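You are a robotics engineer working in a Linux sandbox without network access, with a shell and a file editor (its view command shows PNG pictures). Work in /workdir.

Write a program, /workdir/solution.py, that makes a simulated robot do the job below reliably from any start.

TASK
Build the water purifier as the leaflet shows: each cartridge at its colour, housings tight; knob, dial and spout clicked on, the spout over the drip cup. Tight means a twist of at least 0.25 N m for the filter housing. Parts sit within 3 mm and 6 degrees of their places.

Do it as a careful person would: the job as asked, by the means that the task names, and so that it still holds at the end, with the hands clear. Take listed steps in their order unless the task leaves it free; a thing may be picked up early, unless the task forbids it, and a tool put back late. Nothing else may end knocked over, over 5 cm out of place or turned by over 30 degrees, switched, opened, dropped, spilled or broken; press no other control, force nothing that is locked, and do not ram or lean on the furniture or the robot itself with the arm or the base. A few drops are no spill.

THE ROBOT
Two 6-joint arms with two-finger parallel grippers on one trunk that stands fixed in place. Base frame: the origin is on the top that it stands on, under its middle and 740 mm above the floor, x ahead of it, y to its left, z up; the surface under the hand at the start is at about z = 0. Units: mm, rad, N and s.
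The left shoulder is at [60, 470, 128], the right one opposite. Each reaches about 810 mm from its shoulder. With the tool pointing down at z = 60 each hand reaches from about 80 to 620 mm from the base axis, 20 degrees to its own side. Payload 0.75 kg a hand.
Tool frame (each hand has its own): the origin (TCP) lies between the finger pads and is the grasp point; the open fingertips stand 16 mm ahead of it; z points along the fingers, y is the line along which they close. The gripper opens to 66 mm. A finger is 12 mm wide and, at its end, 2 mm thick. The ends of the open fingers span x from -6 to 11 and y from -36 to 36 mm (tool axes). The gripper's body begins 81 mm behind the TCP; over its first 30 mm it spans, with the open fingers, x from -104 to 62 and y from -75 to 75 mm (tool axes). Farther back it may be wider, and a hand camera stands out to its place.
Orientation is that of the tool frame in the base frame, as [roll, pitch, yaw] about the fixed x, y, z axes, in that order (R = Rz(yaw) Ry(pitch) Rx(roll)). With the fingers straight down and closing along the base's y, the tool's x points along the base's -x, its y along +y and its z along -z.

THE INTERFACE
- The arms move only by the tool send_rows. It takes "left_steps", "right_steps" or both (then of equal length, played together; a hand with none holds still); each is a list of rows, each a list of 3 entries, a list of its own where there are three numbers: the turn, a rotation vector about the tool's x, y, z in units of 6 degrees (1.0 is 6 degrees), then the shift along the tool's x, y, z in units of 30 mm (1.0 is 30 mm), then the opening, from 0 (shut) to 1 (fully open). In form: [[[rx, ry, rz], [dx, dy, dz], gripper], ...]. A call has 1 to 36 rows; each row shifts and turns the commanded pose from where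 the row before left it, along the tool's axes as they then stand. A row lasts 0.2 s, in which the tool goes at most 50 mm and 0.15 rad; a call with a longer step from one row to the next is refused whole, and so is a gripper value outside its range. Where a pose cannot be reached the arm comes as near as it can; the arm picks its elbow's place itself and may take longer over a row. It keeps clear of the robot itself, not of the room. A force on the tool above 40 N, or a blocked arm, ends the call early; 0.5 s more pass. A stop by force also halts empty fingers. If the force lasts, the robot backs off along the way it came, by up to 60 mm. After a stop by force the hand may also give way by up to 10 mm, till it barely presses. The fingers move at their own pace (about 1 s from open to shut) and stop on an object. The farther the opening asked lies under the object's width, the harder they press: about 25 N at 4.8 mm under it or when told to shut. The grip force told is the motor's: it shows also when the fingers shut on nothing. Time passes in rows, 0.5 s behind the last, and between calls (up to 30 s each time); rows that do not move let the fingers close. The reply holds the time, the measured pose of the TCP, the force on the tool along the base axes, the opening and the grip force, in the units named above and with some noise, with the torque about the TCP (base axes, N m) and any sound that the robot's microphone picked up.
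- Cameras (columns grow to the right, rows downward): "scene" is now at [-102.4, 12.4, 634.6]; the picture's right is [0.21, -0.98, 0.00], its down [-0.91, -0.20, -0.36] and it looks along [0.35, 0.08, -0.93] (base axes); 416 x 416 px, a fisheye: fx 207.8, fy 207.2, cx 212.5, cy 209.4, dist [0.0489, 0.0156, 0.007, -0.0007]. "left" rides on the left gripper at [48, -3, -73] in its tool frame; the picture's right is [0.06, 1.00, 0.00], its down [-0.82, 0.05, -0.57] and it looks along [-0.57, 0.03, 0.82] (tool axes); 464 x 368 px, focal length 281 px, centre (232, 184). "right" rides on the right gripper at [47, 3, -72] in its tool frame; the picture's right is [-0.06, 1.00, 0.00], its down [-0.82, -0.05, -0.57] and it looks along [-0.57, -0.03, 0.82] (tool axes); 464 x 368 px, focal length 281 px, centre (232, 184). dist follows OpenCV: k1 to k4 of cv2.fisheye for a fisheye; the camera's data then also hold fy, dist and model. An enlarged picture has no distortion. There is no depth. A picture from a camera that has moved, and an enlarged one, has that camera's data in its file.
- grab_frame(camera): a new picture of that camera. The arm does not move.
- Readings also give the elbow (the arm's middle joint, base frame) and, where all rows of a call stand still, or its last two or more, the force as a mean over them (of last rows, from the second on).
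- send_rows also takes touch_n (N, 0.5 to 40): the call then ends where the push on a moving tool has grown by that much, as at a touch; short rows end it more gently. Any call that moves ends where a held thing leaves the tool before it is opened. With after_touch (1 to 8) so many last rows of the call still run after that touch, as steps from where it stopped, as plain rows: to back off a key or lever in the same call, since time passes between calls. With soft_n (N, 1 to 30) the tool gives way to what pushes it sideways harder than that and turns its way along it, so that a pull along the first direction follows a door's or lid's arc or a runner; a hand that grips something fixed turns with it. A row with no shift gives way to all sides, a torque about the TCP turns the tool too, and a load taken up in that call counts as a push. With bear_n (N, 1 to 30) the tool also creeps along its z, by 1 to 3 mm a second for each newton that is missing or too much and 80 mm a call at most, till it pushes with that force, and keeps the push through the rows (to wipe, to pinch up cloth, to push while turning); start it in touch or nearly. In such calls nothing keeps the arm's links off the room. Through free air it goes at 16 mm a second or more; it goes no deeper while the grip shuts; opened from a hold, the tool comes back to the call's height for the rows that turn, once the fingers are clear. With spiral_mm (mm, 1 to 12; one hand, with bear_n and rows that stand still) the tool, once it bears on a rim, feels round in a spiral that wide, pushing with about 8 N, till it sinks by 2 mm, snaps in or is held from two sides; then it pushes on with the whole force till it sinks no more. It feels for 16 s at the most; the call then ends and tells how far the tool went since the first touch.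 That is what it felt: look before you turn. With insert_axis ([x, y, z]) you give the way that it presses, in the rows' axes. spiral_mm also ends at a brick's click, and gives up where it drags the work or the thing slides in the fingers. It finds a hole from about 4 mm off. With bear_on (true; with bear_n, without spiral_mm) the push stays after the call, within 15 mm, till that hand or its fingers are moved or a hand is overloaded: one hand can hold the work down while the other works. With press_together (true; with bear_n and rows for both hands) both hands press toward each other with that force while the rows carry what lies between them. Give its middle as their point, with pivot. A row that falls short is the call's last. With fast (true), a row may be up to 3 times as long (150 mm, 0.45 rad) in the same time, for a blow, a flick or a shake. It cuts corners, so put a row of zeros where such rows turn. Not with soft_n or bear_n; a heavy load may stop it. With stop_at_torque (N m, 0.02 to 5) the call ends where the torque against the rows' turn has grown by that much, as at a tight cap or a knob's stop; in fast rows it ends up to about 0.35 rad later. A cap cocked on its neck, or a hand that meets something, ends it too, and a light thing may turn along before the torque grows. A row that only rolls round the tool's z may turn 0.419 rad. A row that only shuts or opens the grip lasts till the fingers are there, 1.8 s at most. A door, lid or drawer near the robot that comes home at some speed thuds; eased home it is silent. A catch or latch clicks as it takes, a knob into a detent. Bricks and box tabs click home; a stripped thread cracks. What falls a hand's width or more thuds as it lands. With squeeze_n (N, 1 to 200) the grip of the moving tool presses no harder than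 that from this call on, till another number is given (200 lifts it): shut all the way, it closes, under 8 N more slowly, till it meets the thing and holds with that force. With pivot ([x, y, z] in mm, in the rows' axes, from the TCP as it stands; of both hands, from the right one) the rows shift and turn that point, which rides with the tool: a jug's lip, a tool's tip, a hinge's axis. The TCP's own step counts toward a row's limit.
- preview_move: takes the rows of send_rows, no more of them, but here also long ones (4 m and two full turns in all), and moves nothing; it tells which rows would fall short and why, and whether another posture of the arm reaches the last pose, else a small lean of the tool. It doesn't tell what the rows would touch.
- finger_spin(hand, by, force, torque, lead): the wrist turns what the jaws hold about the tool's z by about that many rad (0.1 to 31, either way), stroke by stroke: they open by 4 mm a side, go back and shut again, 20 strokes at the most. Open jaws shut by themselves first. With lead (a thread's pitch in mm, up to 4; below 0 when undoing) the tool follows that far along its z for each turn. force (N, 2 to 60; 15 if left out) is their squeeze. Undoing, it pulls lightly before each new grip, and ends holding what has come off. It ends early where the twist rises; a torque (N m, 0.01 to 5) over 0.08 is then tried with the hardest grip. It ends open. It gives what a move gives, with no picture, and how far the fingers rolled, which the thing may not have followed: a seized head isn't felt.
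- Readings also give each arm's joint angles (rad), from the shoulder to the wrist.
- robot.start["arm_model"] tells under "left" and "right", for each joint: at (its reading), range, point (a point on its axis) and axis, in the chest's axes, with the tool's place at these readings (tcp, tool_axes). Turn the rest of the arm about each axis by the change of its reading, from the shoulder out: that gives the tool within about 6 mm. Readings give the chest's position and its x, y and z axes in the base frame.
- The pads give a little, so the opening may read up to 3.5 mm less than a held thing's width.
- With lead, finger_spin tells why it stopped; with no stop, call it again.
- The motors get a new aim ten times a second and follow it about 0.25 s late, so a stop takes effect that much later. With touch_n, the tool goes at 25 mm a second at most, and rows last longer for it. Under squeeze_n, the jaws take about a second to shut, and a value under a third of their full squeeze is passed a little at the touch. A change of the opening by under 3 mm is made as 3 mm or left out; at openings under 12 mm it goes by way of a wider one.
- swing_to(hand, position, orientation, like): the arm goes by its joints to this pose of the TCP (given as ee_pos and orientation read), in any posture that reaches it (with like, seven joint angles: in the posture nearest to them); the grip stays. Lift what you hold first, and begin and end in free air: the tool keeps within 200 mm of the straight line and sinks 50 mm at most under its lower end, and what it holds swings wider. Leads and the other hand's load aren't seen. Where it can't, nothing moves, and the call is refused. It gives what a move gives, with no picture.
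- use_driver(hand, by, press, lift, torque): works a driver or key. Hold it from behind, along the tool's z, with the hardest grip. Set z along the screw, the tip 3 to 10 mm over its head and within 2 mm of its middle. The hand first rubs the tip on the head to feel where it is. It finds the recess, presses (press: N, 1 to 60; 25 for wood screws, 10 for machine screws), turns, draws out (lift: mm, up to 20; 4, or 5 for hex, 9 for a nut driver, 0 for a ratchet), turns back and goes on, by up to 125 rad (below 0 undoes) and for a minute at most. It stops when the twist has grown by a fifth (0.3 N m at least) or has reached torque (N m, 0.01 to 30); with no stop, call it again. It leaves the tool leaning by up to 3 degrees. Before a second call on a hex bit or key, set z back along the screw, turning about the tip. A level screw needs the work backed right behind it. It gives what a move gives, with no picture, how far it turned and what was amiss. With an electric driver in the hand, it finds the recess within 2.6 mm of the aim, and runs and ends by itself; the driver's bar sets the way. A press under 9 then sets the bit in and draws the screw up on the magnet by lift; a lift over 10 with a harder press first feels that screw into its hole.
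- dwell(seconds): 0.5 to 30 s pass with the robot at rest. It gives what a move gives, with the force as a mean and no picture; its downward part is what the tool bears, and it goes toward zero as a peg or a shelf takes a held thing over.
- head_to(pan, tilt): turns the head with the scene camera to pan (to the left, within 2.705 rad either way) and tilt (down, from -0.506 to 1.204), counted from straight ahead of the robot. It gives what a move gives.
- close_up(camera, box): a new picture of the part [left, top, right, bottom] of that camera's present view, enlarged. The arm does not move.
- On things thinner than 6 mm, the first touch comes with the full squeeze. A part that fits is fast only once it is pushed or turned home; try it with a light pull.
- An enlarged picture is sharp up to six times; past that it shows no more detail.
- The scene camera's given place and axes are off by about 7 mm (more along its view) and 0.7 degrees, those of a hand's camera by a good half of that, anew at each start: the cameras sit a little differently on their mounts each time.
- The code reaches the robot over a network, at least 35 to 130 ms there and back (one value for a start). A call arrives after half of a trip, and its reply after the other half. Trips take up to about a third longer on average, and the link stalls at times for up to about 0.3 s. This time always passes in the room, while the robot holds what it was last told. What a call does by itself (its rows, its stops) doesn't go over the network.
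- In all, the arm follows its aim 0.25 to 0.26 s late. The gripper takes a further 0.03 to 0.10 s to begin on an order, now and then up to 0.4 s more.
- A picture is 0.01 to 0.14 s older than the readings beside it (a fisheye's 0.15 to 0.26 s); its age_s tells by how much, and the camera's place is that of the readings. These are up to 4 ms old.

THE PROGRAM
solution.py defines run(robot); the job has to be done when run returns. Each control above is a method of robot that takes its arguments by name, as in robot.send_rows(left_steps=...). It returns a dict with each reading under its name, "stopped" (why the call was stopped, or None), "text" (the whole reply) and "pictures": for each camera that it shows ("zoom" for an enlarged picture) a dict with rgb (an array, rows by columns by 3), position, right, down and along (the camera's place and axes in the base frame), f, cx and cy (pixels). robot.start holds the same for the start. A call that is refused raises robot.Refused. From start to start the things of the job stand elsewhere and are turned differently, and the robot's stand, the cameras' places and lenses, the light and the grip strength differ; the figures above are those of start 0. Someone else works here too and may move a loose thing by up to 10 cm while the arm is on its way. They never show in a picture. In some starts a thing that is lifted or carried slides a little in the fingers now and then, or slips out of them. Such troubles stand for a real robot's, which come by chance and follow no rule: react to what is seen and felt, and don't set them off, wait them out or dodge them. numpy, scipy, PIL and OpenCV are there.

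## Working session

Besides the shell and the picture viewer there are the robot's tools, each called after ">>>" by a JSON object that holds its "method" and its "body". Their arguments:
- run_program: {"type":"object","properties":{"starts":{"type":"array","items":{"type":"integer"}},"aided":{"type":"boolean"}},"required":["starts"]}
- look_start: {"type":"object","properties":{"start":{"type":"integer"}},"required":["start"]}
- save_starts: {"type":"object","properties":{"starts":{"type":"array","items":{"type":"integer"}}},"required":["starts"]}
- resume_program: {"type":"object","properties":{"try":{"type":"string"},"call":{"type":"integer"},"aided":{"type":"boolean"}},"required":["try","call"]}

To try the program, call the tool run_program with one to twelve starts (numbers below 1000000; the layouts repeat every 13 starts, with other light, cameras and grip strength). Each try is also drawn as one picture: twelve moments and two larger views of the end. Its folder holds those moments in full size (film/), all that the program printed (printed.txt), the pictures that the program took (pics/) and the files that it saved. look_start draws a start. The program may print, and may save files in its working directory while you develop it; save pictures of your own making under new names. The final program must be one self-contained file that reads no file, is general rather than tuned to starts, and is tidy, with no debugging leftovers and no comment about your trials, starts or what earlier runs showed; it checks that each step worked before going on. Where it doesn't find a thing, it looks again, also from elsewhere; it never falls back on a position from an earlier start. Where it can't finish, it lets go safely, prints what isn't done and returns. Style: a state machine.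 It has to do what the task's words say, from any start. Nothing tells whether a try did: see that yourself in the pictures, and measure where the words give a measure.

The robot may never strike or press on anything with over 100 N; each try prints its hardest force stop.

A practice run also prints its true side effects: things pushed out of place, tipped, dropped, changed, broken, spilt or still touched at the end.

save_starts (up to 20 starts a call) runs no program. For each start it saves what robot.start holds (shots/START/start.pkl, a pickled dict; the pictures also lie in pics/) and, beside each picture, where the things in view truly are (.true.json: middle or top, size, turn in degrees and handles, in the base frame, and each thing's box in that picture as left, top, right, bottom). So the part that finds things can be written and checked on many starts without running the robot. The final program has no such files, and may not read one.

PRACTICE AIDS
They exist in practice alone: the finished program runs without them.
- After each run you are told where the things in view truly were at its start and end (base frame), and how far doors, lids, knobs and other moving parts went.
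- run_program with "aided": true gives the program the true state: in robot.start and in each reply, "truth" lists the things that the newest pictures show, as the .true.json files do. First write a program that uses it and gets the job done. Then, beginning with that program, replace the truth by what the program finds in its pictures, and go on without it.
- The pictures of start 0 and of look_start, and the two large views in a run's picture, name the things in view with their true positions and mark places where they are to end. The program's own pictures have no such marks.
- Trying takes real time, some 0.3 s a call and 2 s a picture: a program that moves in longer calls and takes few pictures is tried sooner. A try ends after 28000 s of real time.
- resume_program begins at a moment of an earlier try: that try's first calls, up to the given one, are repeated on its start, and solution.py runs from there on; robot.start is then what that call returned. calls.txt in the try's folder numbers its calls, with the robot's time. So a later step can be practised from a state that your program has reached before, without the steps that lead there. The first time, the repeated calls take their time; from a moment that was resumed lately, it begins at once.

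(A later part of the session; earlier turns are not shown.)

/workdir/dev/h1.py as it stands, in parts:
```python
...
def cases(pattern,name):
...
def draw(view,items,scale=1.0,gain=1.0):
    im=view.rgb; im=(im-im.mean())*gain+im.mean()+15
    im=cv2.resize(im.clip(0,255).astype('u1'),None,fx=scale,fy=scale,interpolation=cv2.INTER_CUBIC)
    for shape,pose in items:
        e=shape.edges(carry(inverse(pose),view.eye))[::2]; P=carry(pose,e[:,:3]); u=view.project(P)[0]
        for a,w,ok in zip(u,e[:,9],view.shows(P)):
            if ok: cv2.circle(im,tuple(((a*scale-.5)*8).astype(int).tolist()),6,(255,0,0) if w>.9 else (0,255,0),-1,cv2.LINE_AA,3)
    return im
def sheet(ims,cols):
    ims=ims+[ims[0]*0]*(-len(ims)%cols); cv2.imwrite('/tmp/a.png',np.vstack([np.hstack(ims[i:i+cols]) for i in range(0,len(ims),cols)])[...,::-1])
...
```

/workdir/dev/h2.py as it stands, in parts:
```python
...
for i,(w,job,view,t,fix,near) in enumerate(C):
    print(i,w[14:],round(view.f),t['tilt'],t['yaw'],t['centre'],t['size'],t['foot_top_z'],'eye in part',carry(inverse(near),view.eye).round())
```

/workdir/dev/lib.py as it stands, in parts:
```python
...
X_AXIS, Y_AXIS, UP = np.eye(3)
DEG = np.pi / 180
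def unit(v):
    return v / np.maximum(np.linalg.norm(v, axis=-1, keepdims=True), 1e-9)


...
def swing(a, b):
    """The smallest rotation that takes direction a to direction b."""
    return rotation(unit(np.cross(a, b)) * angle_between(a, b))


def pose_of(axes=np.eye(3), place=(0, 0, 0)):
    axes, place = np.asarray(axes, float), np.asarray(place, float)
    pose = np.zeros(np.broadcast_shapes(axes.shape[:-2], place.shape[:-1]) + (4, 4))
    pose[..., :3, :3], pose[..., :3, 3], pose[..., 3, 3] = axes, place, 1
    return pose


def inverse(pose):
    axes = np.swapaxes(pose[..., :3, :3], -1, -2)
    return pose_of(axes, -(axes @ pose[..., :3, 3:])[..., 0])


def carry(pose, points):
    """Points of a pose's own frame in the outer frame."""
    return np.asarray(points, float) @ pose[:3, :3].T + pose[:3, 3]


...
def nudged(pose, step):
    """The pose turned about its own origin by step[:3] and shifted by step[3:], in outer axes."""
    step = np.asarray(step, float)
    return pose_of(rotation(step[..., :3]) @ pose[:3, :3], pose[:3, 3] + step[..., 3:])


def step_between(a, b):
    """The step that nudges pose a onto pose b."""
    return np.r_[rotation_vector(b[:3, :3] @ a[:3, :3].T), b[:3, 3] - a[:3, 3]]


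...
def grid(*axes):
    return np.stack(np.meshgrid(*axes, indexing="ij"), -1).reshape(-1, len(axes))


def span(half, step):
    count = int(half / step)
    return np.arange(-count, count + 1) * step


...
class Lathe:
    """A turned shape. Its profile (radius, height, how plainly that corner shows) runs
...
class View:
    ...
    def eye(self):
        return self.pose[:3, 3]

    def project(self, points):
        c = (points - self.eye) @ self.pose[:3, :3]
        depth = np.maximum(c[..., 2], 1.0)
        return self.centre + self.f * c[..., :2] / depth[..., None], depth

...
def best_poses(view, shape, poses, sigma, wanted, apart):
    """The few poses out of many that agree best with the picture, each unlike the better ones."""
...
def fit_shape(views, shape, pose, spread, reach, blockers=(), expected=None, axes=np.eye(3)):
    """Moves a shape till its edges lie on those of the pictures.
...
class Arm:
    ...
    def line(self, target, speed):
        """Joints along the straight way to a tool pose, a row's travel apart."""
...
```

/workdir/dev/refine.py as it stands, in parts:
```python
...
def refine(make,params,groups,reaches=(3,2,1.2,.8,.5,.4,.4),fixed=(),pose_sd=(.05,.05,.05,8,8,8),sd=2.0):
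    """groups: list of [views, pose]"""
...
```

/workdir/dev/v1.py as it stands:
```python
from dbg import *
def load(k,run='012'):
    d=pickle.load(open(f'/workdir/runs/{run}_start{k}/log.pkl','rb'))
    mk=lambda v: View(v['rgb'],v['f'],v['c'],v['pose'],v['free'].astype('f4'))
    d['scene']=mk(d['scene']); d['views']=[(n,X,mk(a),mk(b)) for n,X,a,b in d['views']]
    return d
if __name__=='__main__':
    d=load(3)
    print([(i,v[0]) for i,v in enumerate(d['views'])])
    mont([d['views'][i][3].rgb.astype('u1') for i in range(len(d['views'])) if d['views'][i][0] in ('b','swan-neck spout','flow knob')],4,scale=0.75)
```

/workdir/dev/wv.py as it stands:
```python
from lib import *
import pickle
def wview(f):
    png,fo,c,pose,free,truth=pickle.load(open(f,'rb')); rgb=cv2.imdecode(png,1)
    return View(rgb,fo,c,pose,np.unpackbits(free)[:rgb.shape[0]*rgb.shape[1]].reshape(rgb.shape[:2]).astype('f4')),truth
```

View /tmp/a.png

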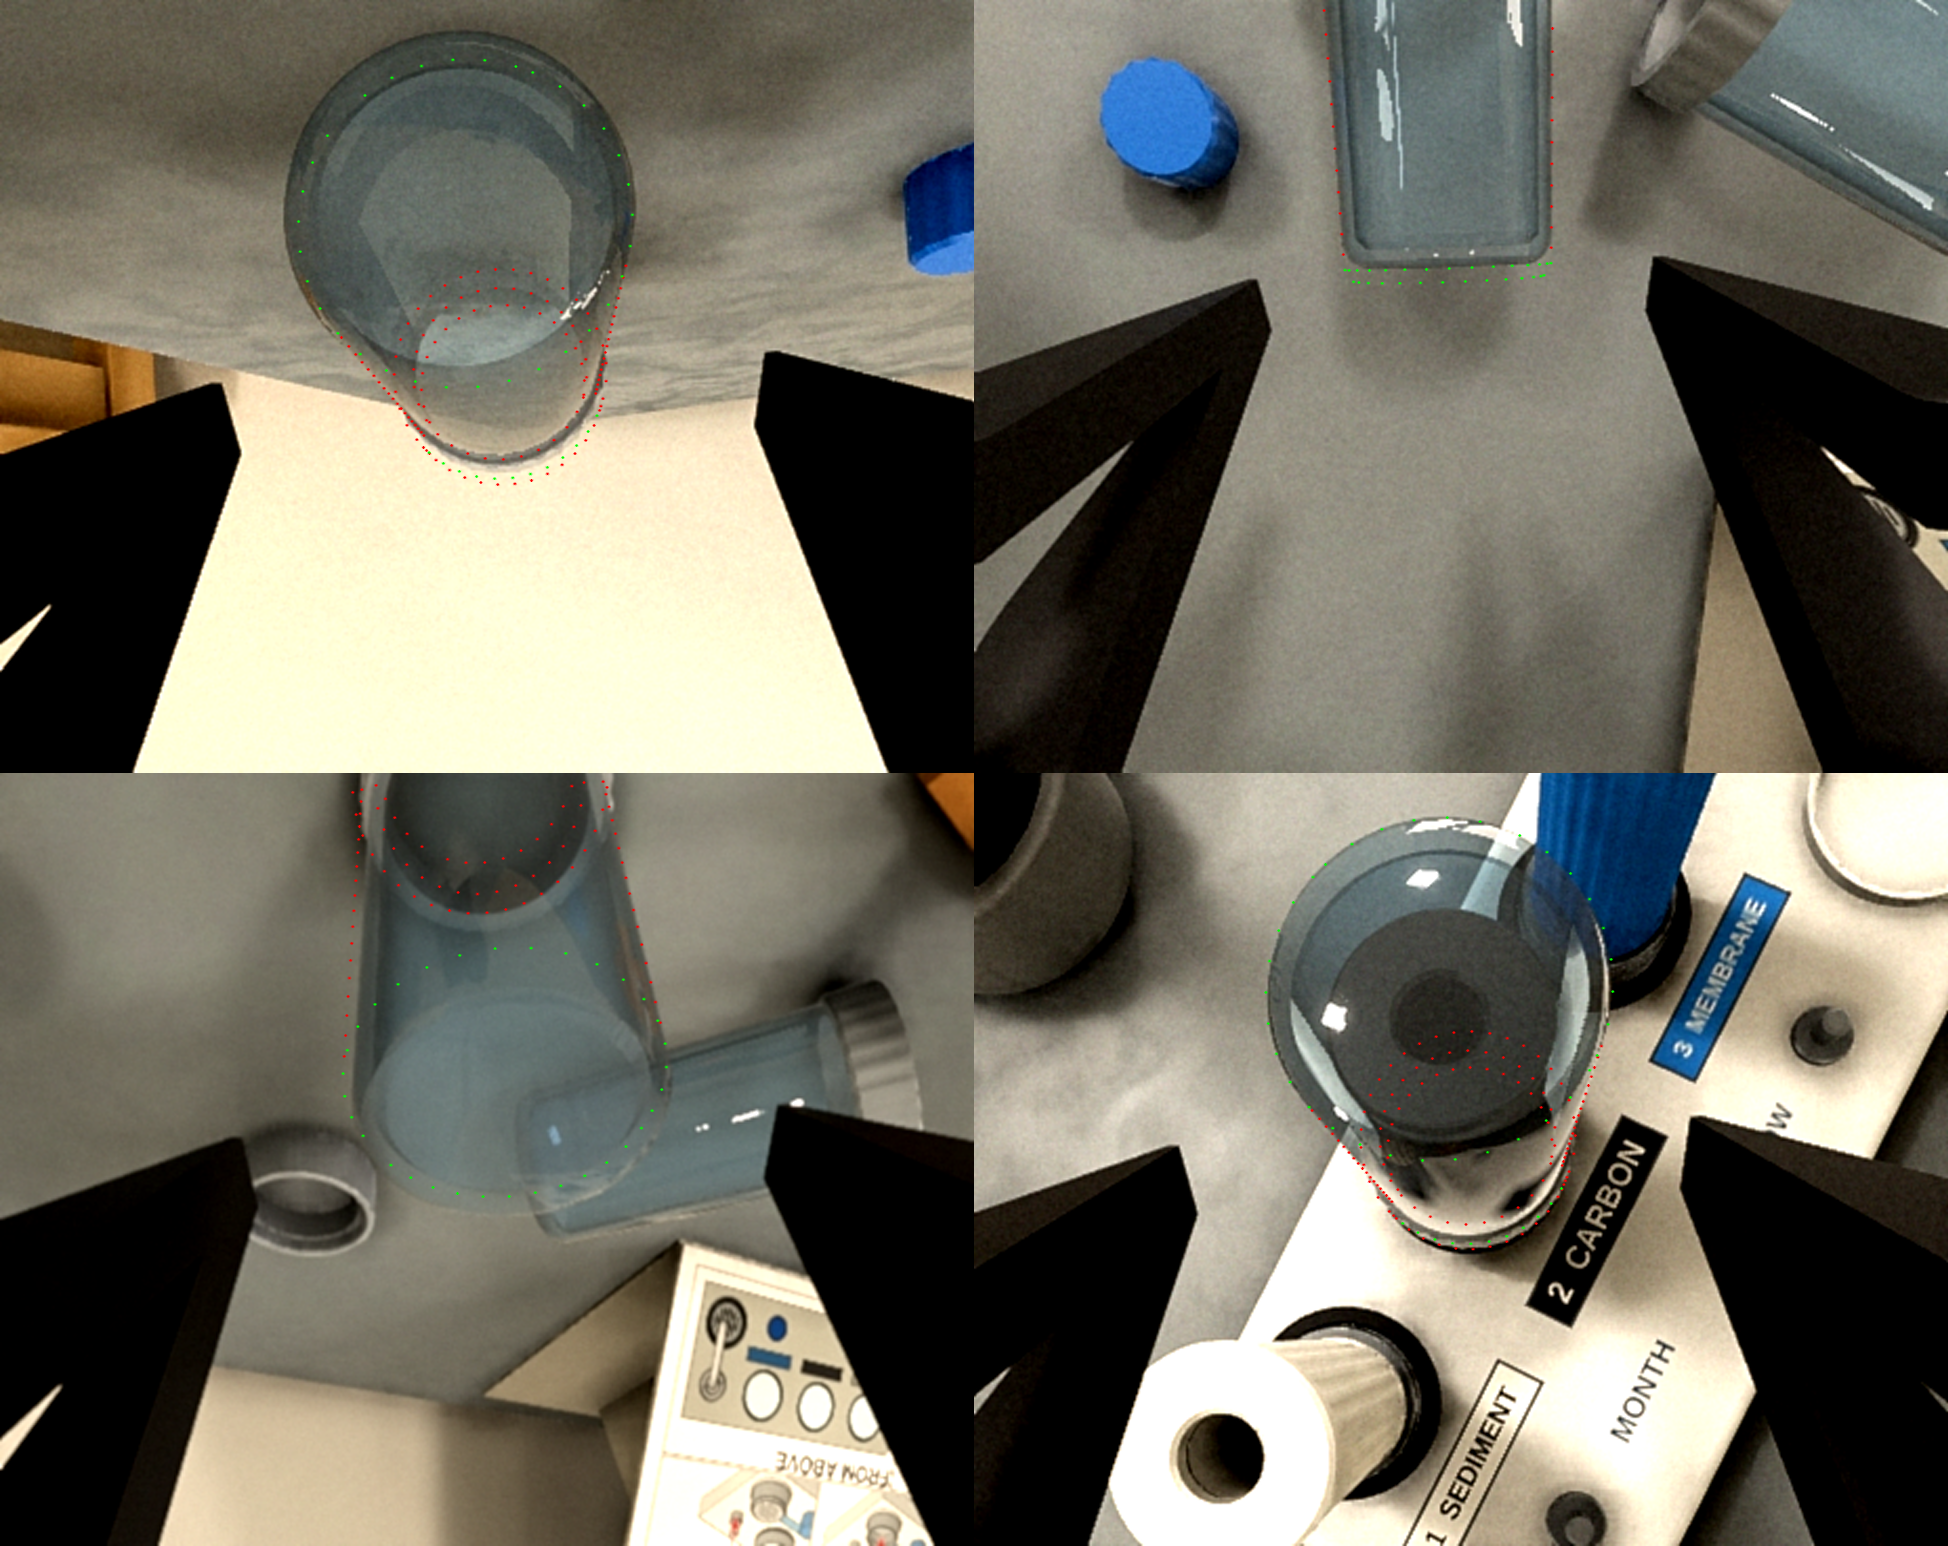

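```bash
cd /workdir/dev; cat > h4.py <<'E'
from h1 import *
from refine import refine
C=[c for c in cases('029*','filter') if 'base' not in c[0]]
class Group:
    round=True
    def __init__(s,*parts): s.parts=parts
    def edges(s,eye): return np.concatenate([p.edges(eye) for p in s.parts])
def make(p):
    outer=Lathe([(0,p['hn'],-1),(p['R'],p['hn'],-1),(p['R'],p['zt'],0),(p['rt'],p['H'],0),(0,p['H'],-1)])
    inner=Lathe([(0,p['hn'],-1),(p['Ri'],p['hn'],-1),(p['Ri'],p['zi'],0.7),(p['ri'],p['hi'],0),(0,p['hi'],-1)])
    nut=Lathe([(p['b'],p['z0'],.7),(p['Rn'],p['z0'],.7),(p['Rn'],p['hn'],.7),(p['b'],p['hn'],1)])
    return Group(outer,inner,nut)
P=dict(R=27,zt=108,rt=25,H=110.5,Ri=24,zi=106,ri=22.3,hi=108,b=24.1,z0=0,Rn=29.5,hn=14.2)
idx=[0,4,8,26,27,47,11,12,20,32,33,43,54,55,60,61,66,67,7]
G=[]
for i in idx:
    w,job,view,t,fix,near=C[i]
    if t['tilt']>45:
        R=swing(UP,unit(near[:3,2]*(1,1,0))-.022*UP); p=pose_of(R,carry(fix,t['centre'])-R[:,2]*56.5)
    else: p=pose_of(np.eye(3),carry(fix,t['centre'])-UP*56.5); p[2,3]=t['foot_top_z'][0]
    G.append([[view],p])
G0=[g[1] for g in G]
P=refine(make,P,G,reaches=(4,3,2,2,1.2,1.2,.8,.5,.4,.4),pose_sd=(.005,.005,.02,1.2,1.2,1.0),sd=2.5)
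for i,g,g0 in zip(idx,G,G0): print(i,step_between(g0,g[1])/[DEG,DEG,DEG,1,1,1])
s=make(P)
sheet([draw(G[k][0][0],[(s,G[k][1])],1.4,2.2) for k in (0,1,2,3,6,7,8,10,11)],3)
E
python3 h4.py
```

```text
found 0.47 R=26.18(0.06) zt=107.06(0.29) rt=23.22(0.17) H=110.52(0.29) Ri=24.76(0.06) zi=108.39(0.28) ri=23.15(0.14) hi=110.54(0.29) b=26.11(0.07) z0=-0.96(0.51) Rn=28.01(0.07) hn=14.49(0.46)
0 [ 0.04  0.09  0.11 -1.41  0.02 -1.62]
4 [-0.04  0.43 -0.7  -1.17  0.44 -2.34]
8 [-0.04  0.02 -0.85 -2.73  0.96 -1.12]
26 [ 0.19 -0.17 -0.63  2.2  -0.7   2.9 ]
27 [ 0.46 -0.43  1.03  0.31  0.04  3.65]
47 [ 1.04 -0.58 -0.62  3.71  1.16  0.69]
11 [ 0.09  0.02 -0.   -2.19 -0.66 -1.02]
12 [-0.34 -0.55 -0.   -2.98 -1.5   2.26]
20 [-0.14 -0.32  0.   -0.17  1.41  1.63]
32 [-0.35  0.11  0.    2.15  1.39 -2.75]
33 [-0.19 -0.4   0.01  1.56  1.55  1.13]
43 [-0.07  0.18 -0.   -0.15  1.12 -0.6 ]
54 [-0.06  0.55  0.    2.23  0.68  2.54]
55 [ 0.14  0.23 -0.   -0.58  0.34 -0.19]
60 [ 0.02  0.38 -0.   -1.13 -0.08 -0.23]
61 [ 0.18 -0.1  -0.   -1.28 -0.38 -0.01]
66 [-0.13  0.34 -0.    0.02  0.2  -0.47]
67 [ 0.3   0.07 -0.   -0.87 -0.22  0.07]
7 [ 0.04 -0.4   0.   -0.93  0.43 -0.3 ]
```

View /tmp/a.png

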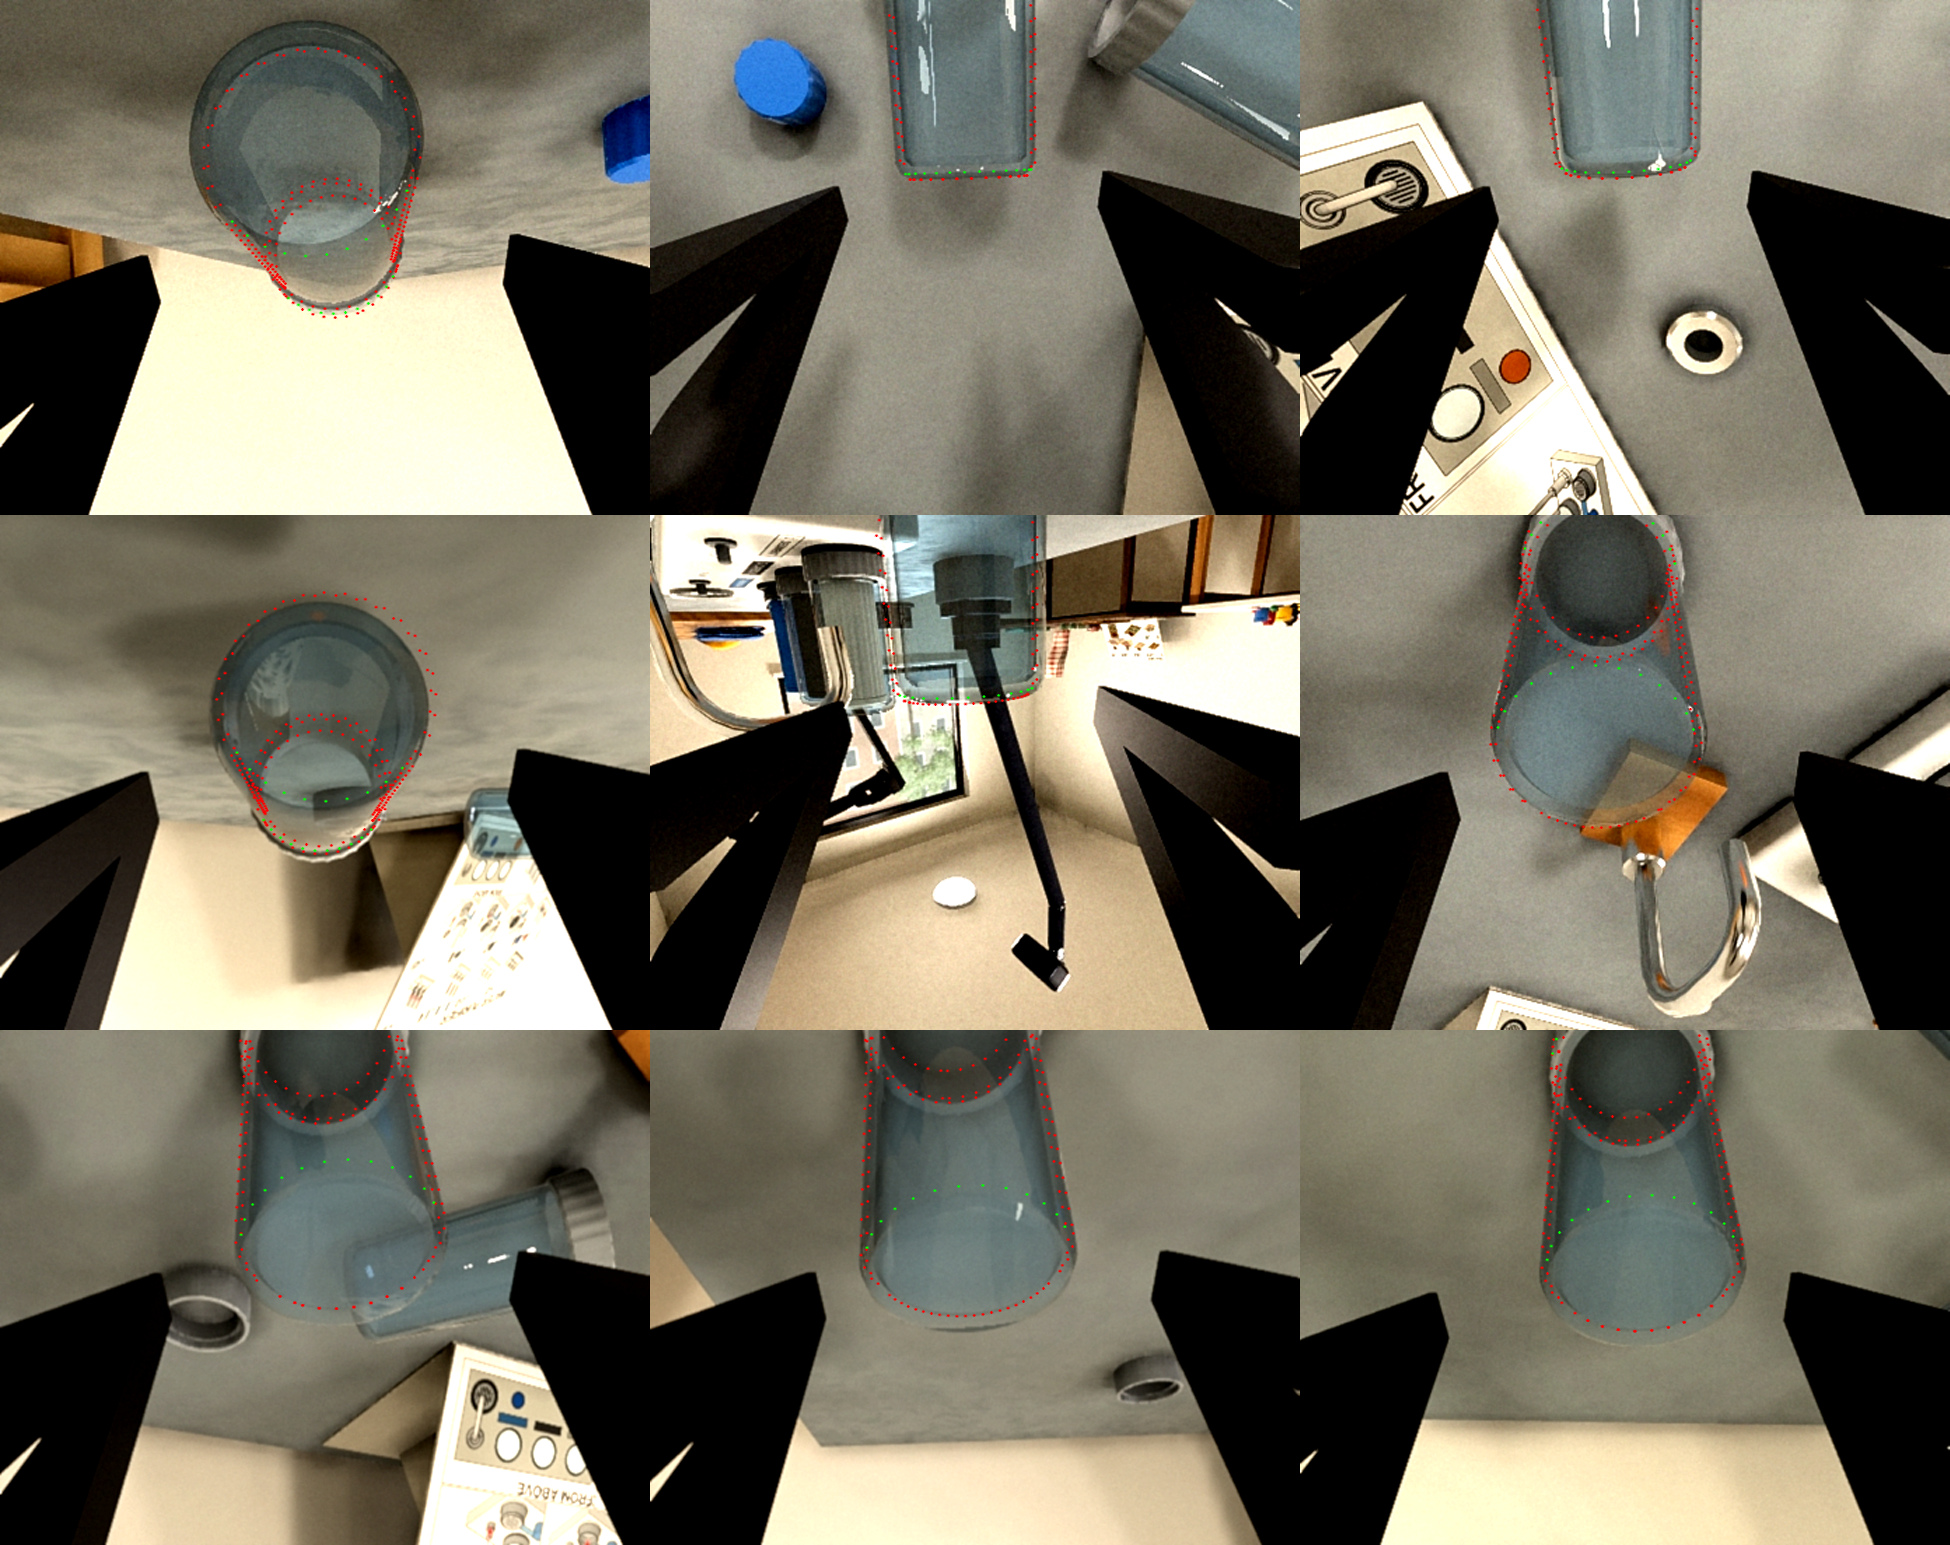

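```bash
cd /workdir/dev; cat > h5.py <<'E'
from h1 import *
C=[c for c in cases('029*','filter') if 'base' not in c[0]]
ims=[]
for i in (4,5,8,9):
    w,job,view,t,fix,near=C[i]
    R=swing(UP,unit(near[:3,2]*(1,1,0))-.022*UP); p=pose_of(R,carry(fix,t['centre'])-R[:,2]*56.5)
    eye=carry(inverse(p),view.eye); a=unit(eye*(1,1,0)); b=np.cross(UP,a)
    g=grid(np.arange(125,50,-.125),np.arange(-35,35,.125)).reshape(600,560,2)
    P=carry(p,(g[...,:1]*UP+g[...,1:]*b).reshape(-1,3)); u=view.project(P)[0].reshape(600,560,2).astype('f4')
    im=cv2.remap(view.rgb,u-.5,None,cv2.INTER_CUBIC); m=np.median(im); im=((im-m)*3+130).clip(0,255).astype('u1')
    for z in range(100,120,5): cv2.line(im,(0,(125-z)*8),(20,(125-z)*8),(255,0,0)); cv2.putText(im,str(z),(22,(125-z)*8+4),0,.4,(255,0,0))
    for r in range(-30,31,5): cv2.line(im,((r+35)*8,580),((r+35)*8,600),(255,0,0))
    print(i,eye,np.hypot(*eye[:2]))
    ims.append(im)
sheet(ims,2)
E
python3 h5.py
```

```text
4 [-154.5   -25.12  107.82] 156.52825196598462
5 [-95.94 -13.47  81.59] 96.87725997558354
8 [ -89.68 -122.6    87.42] 151.89639365491936
9 [-58.85 -73.02  69.4 ] 93.78214907089415
```

View /tmp/a.png

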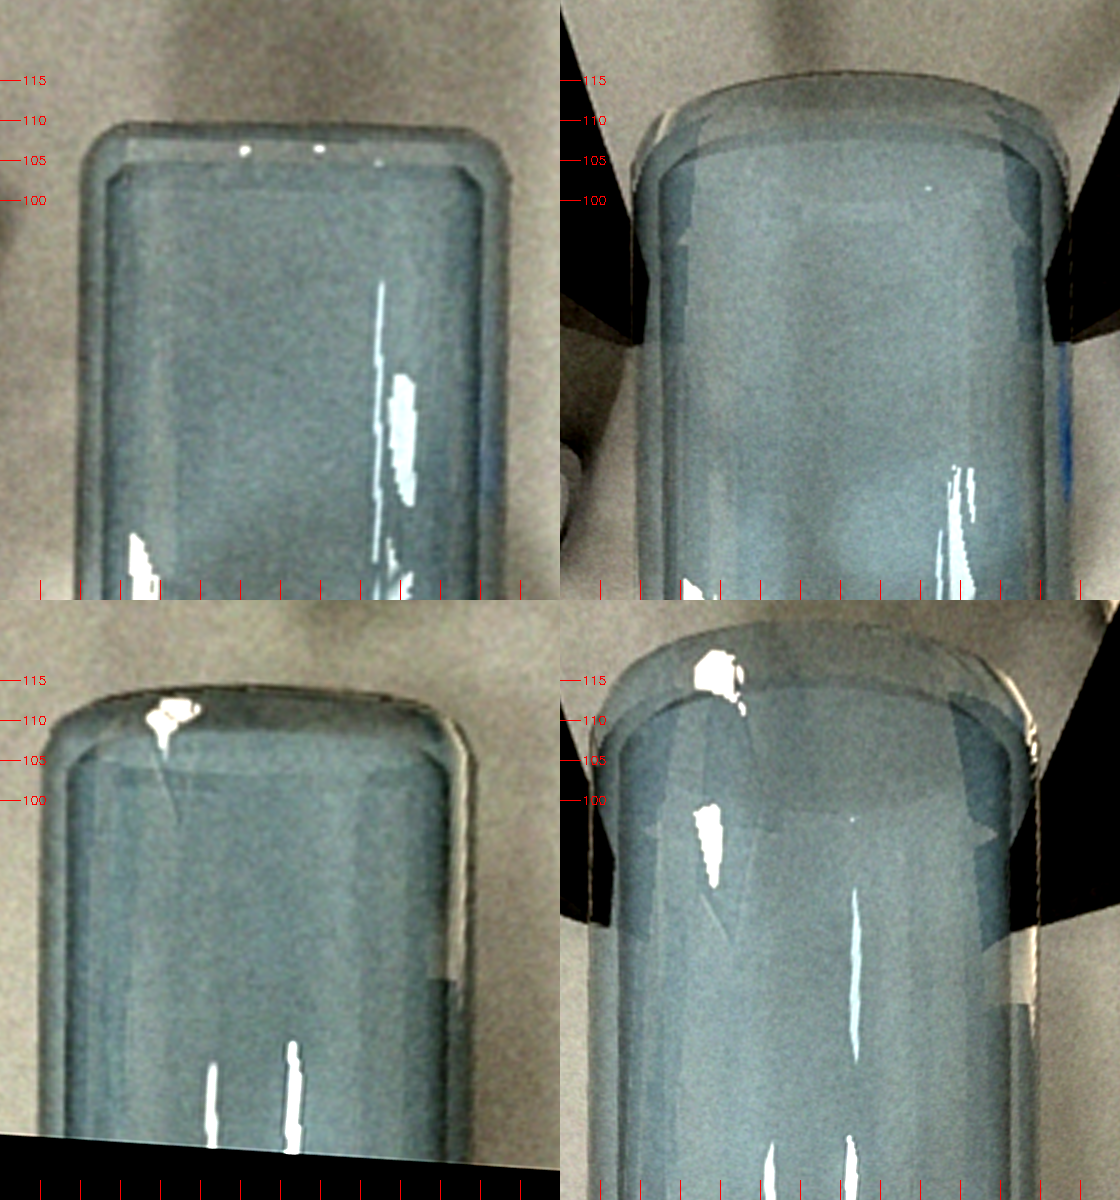

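```bash
cd /workdir/dev; cat > h4.py <<'E'
from h1 import *
from refine import refine
C=[c for c in cases('029*','filter') if 'base' not in c[0]]
class Group:
    round=True
    def __init__(s,*parts): s.parts=parts
    def edges(s,eye): return np.concatenate([p.edges(eye) for p in s.parts])
def make(p):
    R,H,c=p['R'],p['H'],p['c']
    outer=Lathe([(0,p['hn'],-1),(R,p['hn'],-1),(R,H-c,0),(R-.134*c,H-.5*c,0),(R-.5*c,H-.134*c,0),(R-c,H,0),(0,H,-1)])
    inner=Lathe([(0,p['hn'],-1),(p['Ri'],p['hn'],-1),(p['Ri'],H-p['zi'],0),(p['ri'],H-p['hi'],0.5),(0,H-p['hi'],-1)])
    nut=Lathe([(p['b'],p['z0'],.7),(p['Rn'],p['z0'],.7),(p['Rn'],p['hn'],.7),(p['b'],p['hn'],1)])
    return Group(outer,inner,nut)
P=dict(R=26.6,c=5.5,H=112,Ri=23.5,zi=7.7,ri=21,hi=5,b=23.5,z0=0,Rn=29.5,hn=14.2)
idx=[0,4,8,26,27,47,11,12,20,32,33,43,54,55,60,61,66,67,7]
G=[];G0=[]; s=make(P)
for i in idx:
    w,job,view,t,fix,near=C[i]
    if t['tilt']>45:
        R=swing(UP,unit(near[:3,2]*(1,1,0))-.022*UP); p=pose_of(R,carry(fix,t['centre'])-R[:,2]*56.5); turns=span(.06,.02)
    else: p=pose_of(np.eye(3),carry(fix,t['centre'])-UP*56.5); p[2,3]=t['foot_top_z'][0]; turns=[0]
    G0.append(p); about=pose_of(place=carry(p,UP*56))
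    gs=nudged(about,grid([0],[0],turns,span(5,.7),span(5,.7),span(2.1,.7)))@inverse(about)@p
    f=max((fit_shape([view],s,g,(.005,.005,.02,2,2,1.0),1.2) for g in best_poses(view,s,gs,1.0,4,1.5)),key=lambda f:f.found)
    print(i,'%.2f'%f.found,step_between(p,f.pose)/[DEG,DEG,DEG,1,1,1])
    G.append([[view],f.pose])
P=refine(make,P,G,reaches=(1.2,1.2,.8,.8,.5,.5,.4,.4),pose_sd=(.005,.005,.02,1.2,1.2,1.0),sd=1.5)
for i,g,g0 in zip(idx,G,G0): print(i,step_between(g0,g[1])/[DEG,DEG,DEG,1,1,1])
s=make(P)
sheet([draw(G[k][0][0],[(s,G[k][1])],1.4,2.2) for k in (0,1,2,3,6,7,8,10,11)],3)
E
python3 h4.py
```

```text
0 0.37 [-0.14 -0.33  0.28  0.05 -0.54 -1.33]
4 0.80 [-0.    0.04 -0.69  0.55 -0.41 -0.48]
8 0.88 [ 0.19 -0.08 -0.67 -4.18  0.09  0.21]
26 0.36 [-0.42  0.38 -1.92  6.1  -1.56  1.74]
27 0.37 [ 0.3  -0.29 -0.93  5.27  3.87  3.48]
47 0.51 [ 0.01 -0.01 -0.65  4.14 -1.44 -0.03]
11 0.68 [ 0.03  0.01 -0.   -2.86 -3.64 -2.63]
12 0.58 [-0.06 -0.25  0.   -5.3  -1.29  2.31]
20 0.59 [ 0.19 -0.21 -0.    1.32  3.05  5.5 ]
32 0.42 [0.   0.34 0.   4.8  2.78 5.02]
33 0.71 [ 0.35 -0.41 -0.    3.2   2.66  5.02]
43 0.66 [ 0.28 -0.17 -0.    1.93  1.83  3.33]
54 0.66 [-0.42  0.44 -0.    4.81  0.83  3.58]
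55 0.68 [ 0.28 -0.06  0.    1.67  1.06  3.62]
60 0.59 [ 0.12 -0.25 -0.    1.3   0.25  3.85]
61 0.68 [ 0.29 -0.2  -0.    0.94  0.12  3.62]
66 0.67 [ 0.1  -0.34 -0.01  3.12  0.63  4.12]
67 0.67 [ 0.27 -0.2  -0.    1.45  0.21  3.83]
7 0.81 [ 0.21 -0.23 -0.    0.48 -1.18 -1.71]
found 0.66 R=26.75(0.06) c=6.08(0.18) H=111.94(0.30) Ri=23.52(0.05) zi=7.29(0.13) ri=21.20(0.06) hi=4.98(0.10) b=23.72(0.06) z0=0.77(0.50) Rn=28.78(0.07) hn=13.73(0.45)
0 [-0.22 -0.52  0.16  0.2  -0.89 -1.36]
4 [-0.01  0.11 -0.73  0.57 -0.32 -0.9 ]
8 [ 0.13 -0.05 -0.79 -4.26  0.24  0.16]
26 [-0.19  0.17 -2.04  6.55 -1.43  2.25]
27 [ 0.51 -0.5  -0.84  5.39  4.19  3.92]
47 [ 0.39 -0.22 -0.67  4.02 -1.79  0.87]
11 [-0.09 -0.04 -0.   -2.93 -3.59 -2.57]
12 [-0.14 -0.11 -0.01 -5.37 -1.31  2.2 ]
20 [ 0.16 -0.23 -0.    1.54  3.12  5.49]
32 [ 0.19  0.25 -0.02  5.31  3.02  6.19]
33 [ 0.37 -0.46 -0.01  3.53  2.71  4.96]
43 [ 0.28 -0.17 -0.    2.09  1.86  3.28]
54 [-0.42  0.08  0.04  5.16  0.81  3.37]
55 [ 0.31 -0.08 -0.    1.81  1.13  3.66]
60 [ 0.13 -0.04  0.01  1.18  0.29  3.8 ]
61 [ 0.3  -0.14  0.    1.05  0.17  3.65]
66 [-0.   -0.1  -0.01  2.91  0.51  3.86]
67 [ 0.31 -0.14  0.01  1.57  0.33  3.75]
7 [ 0.27 -0.39 -0.01  0.22 -0.84 -1.67]
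```

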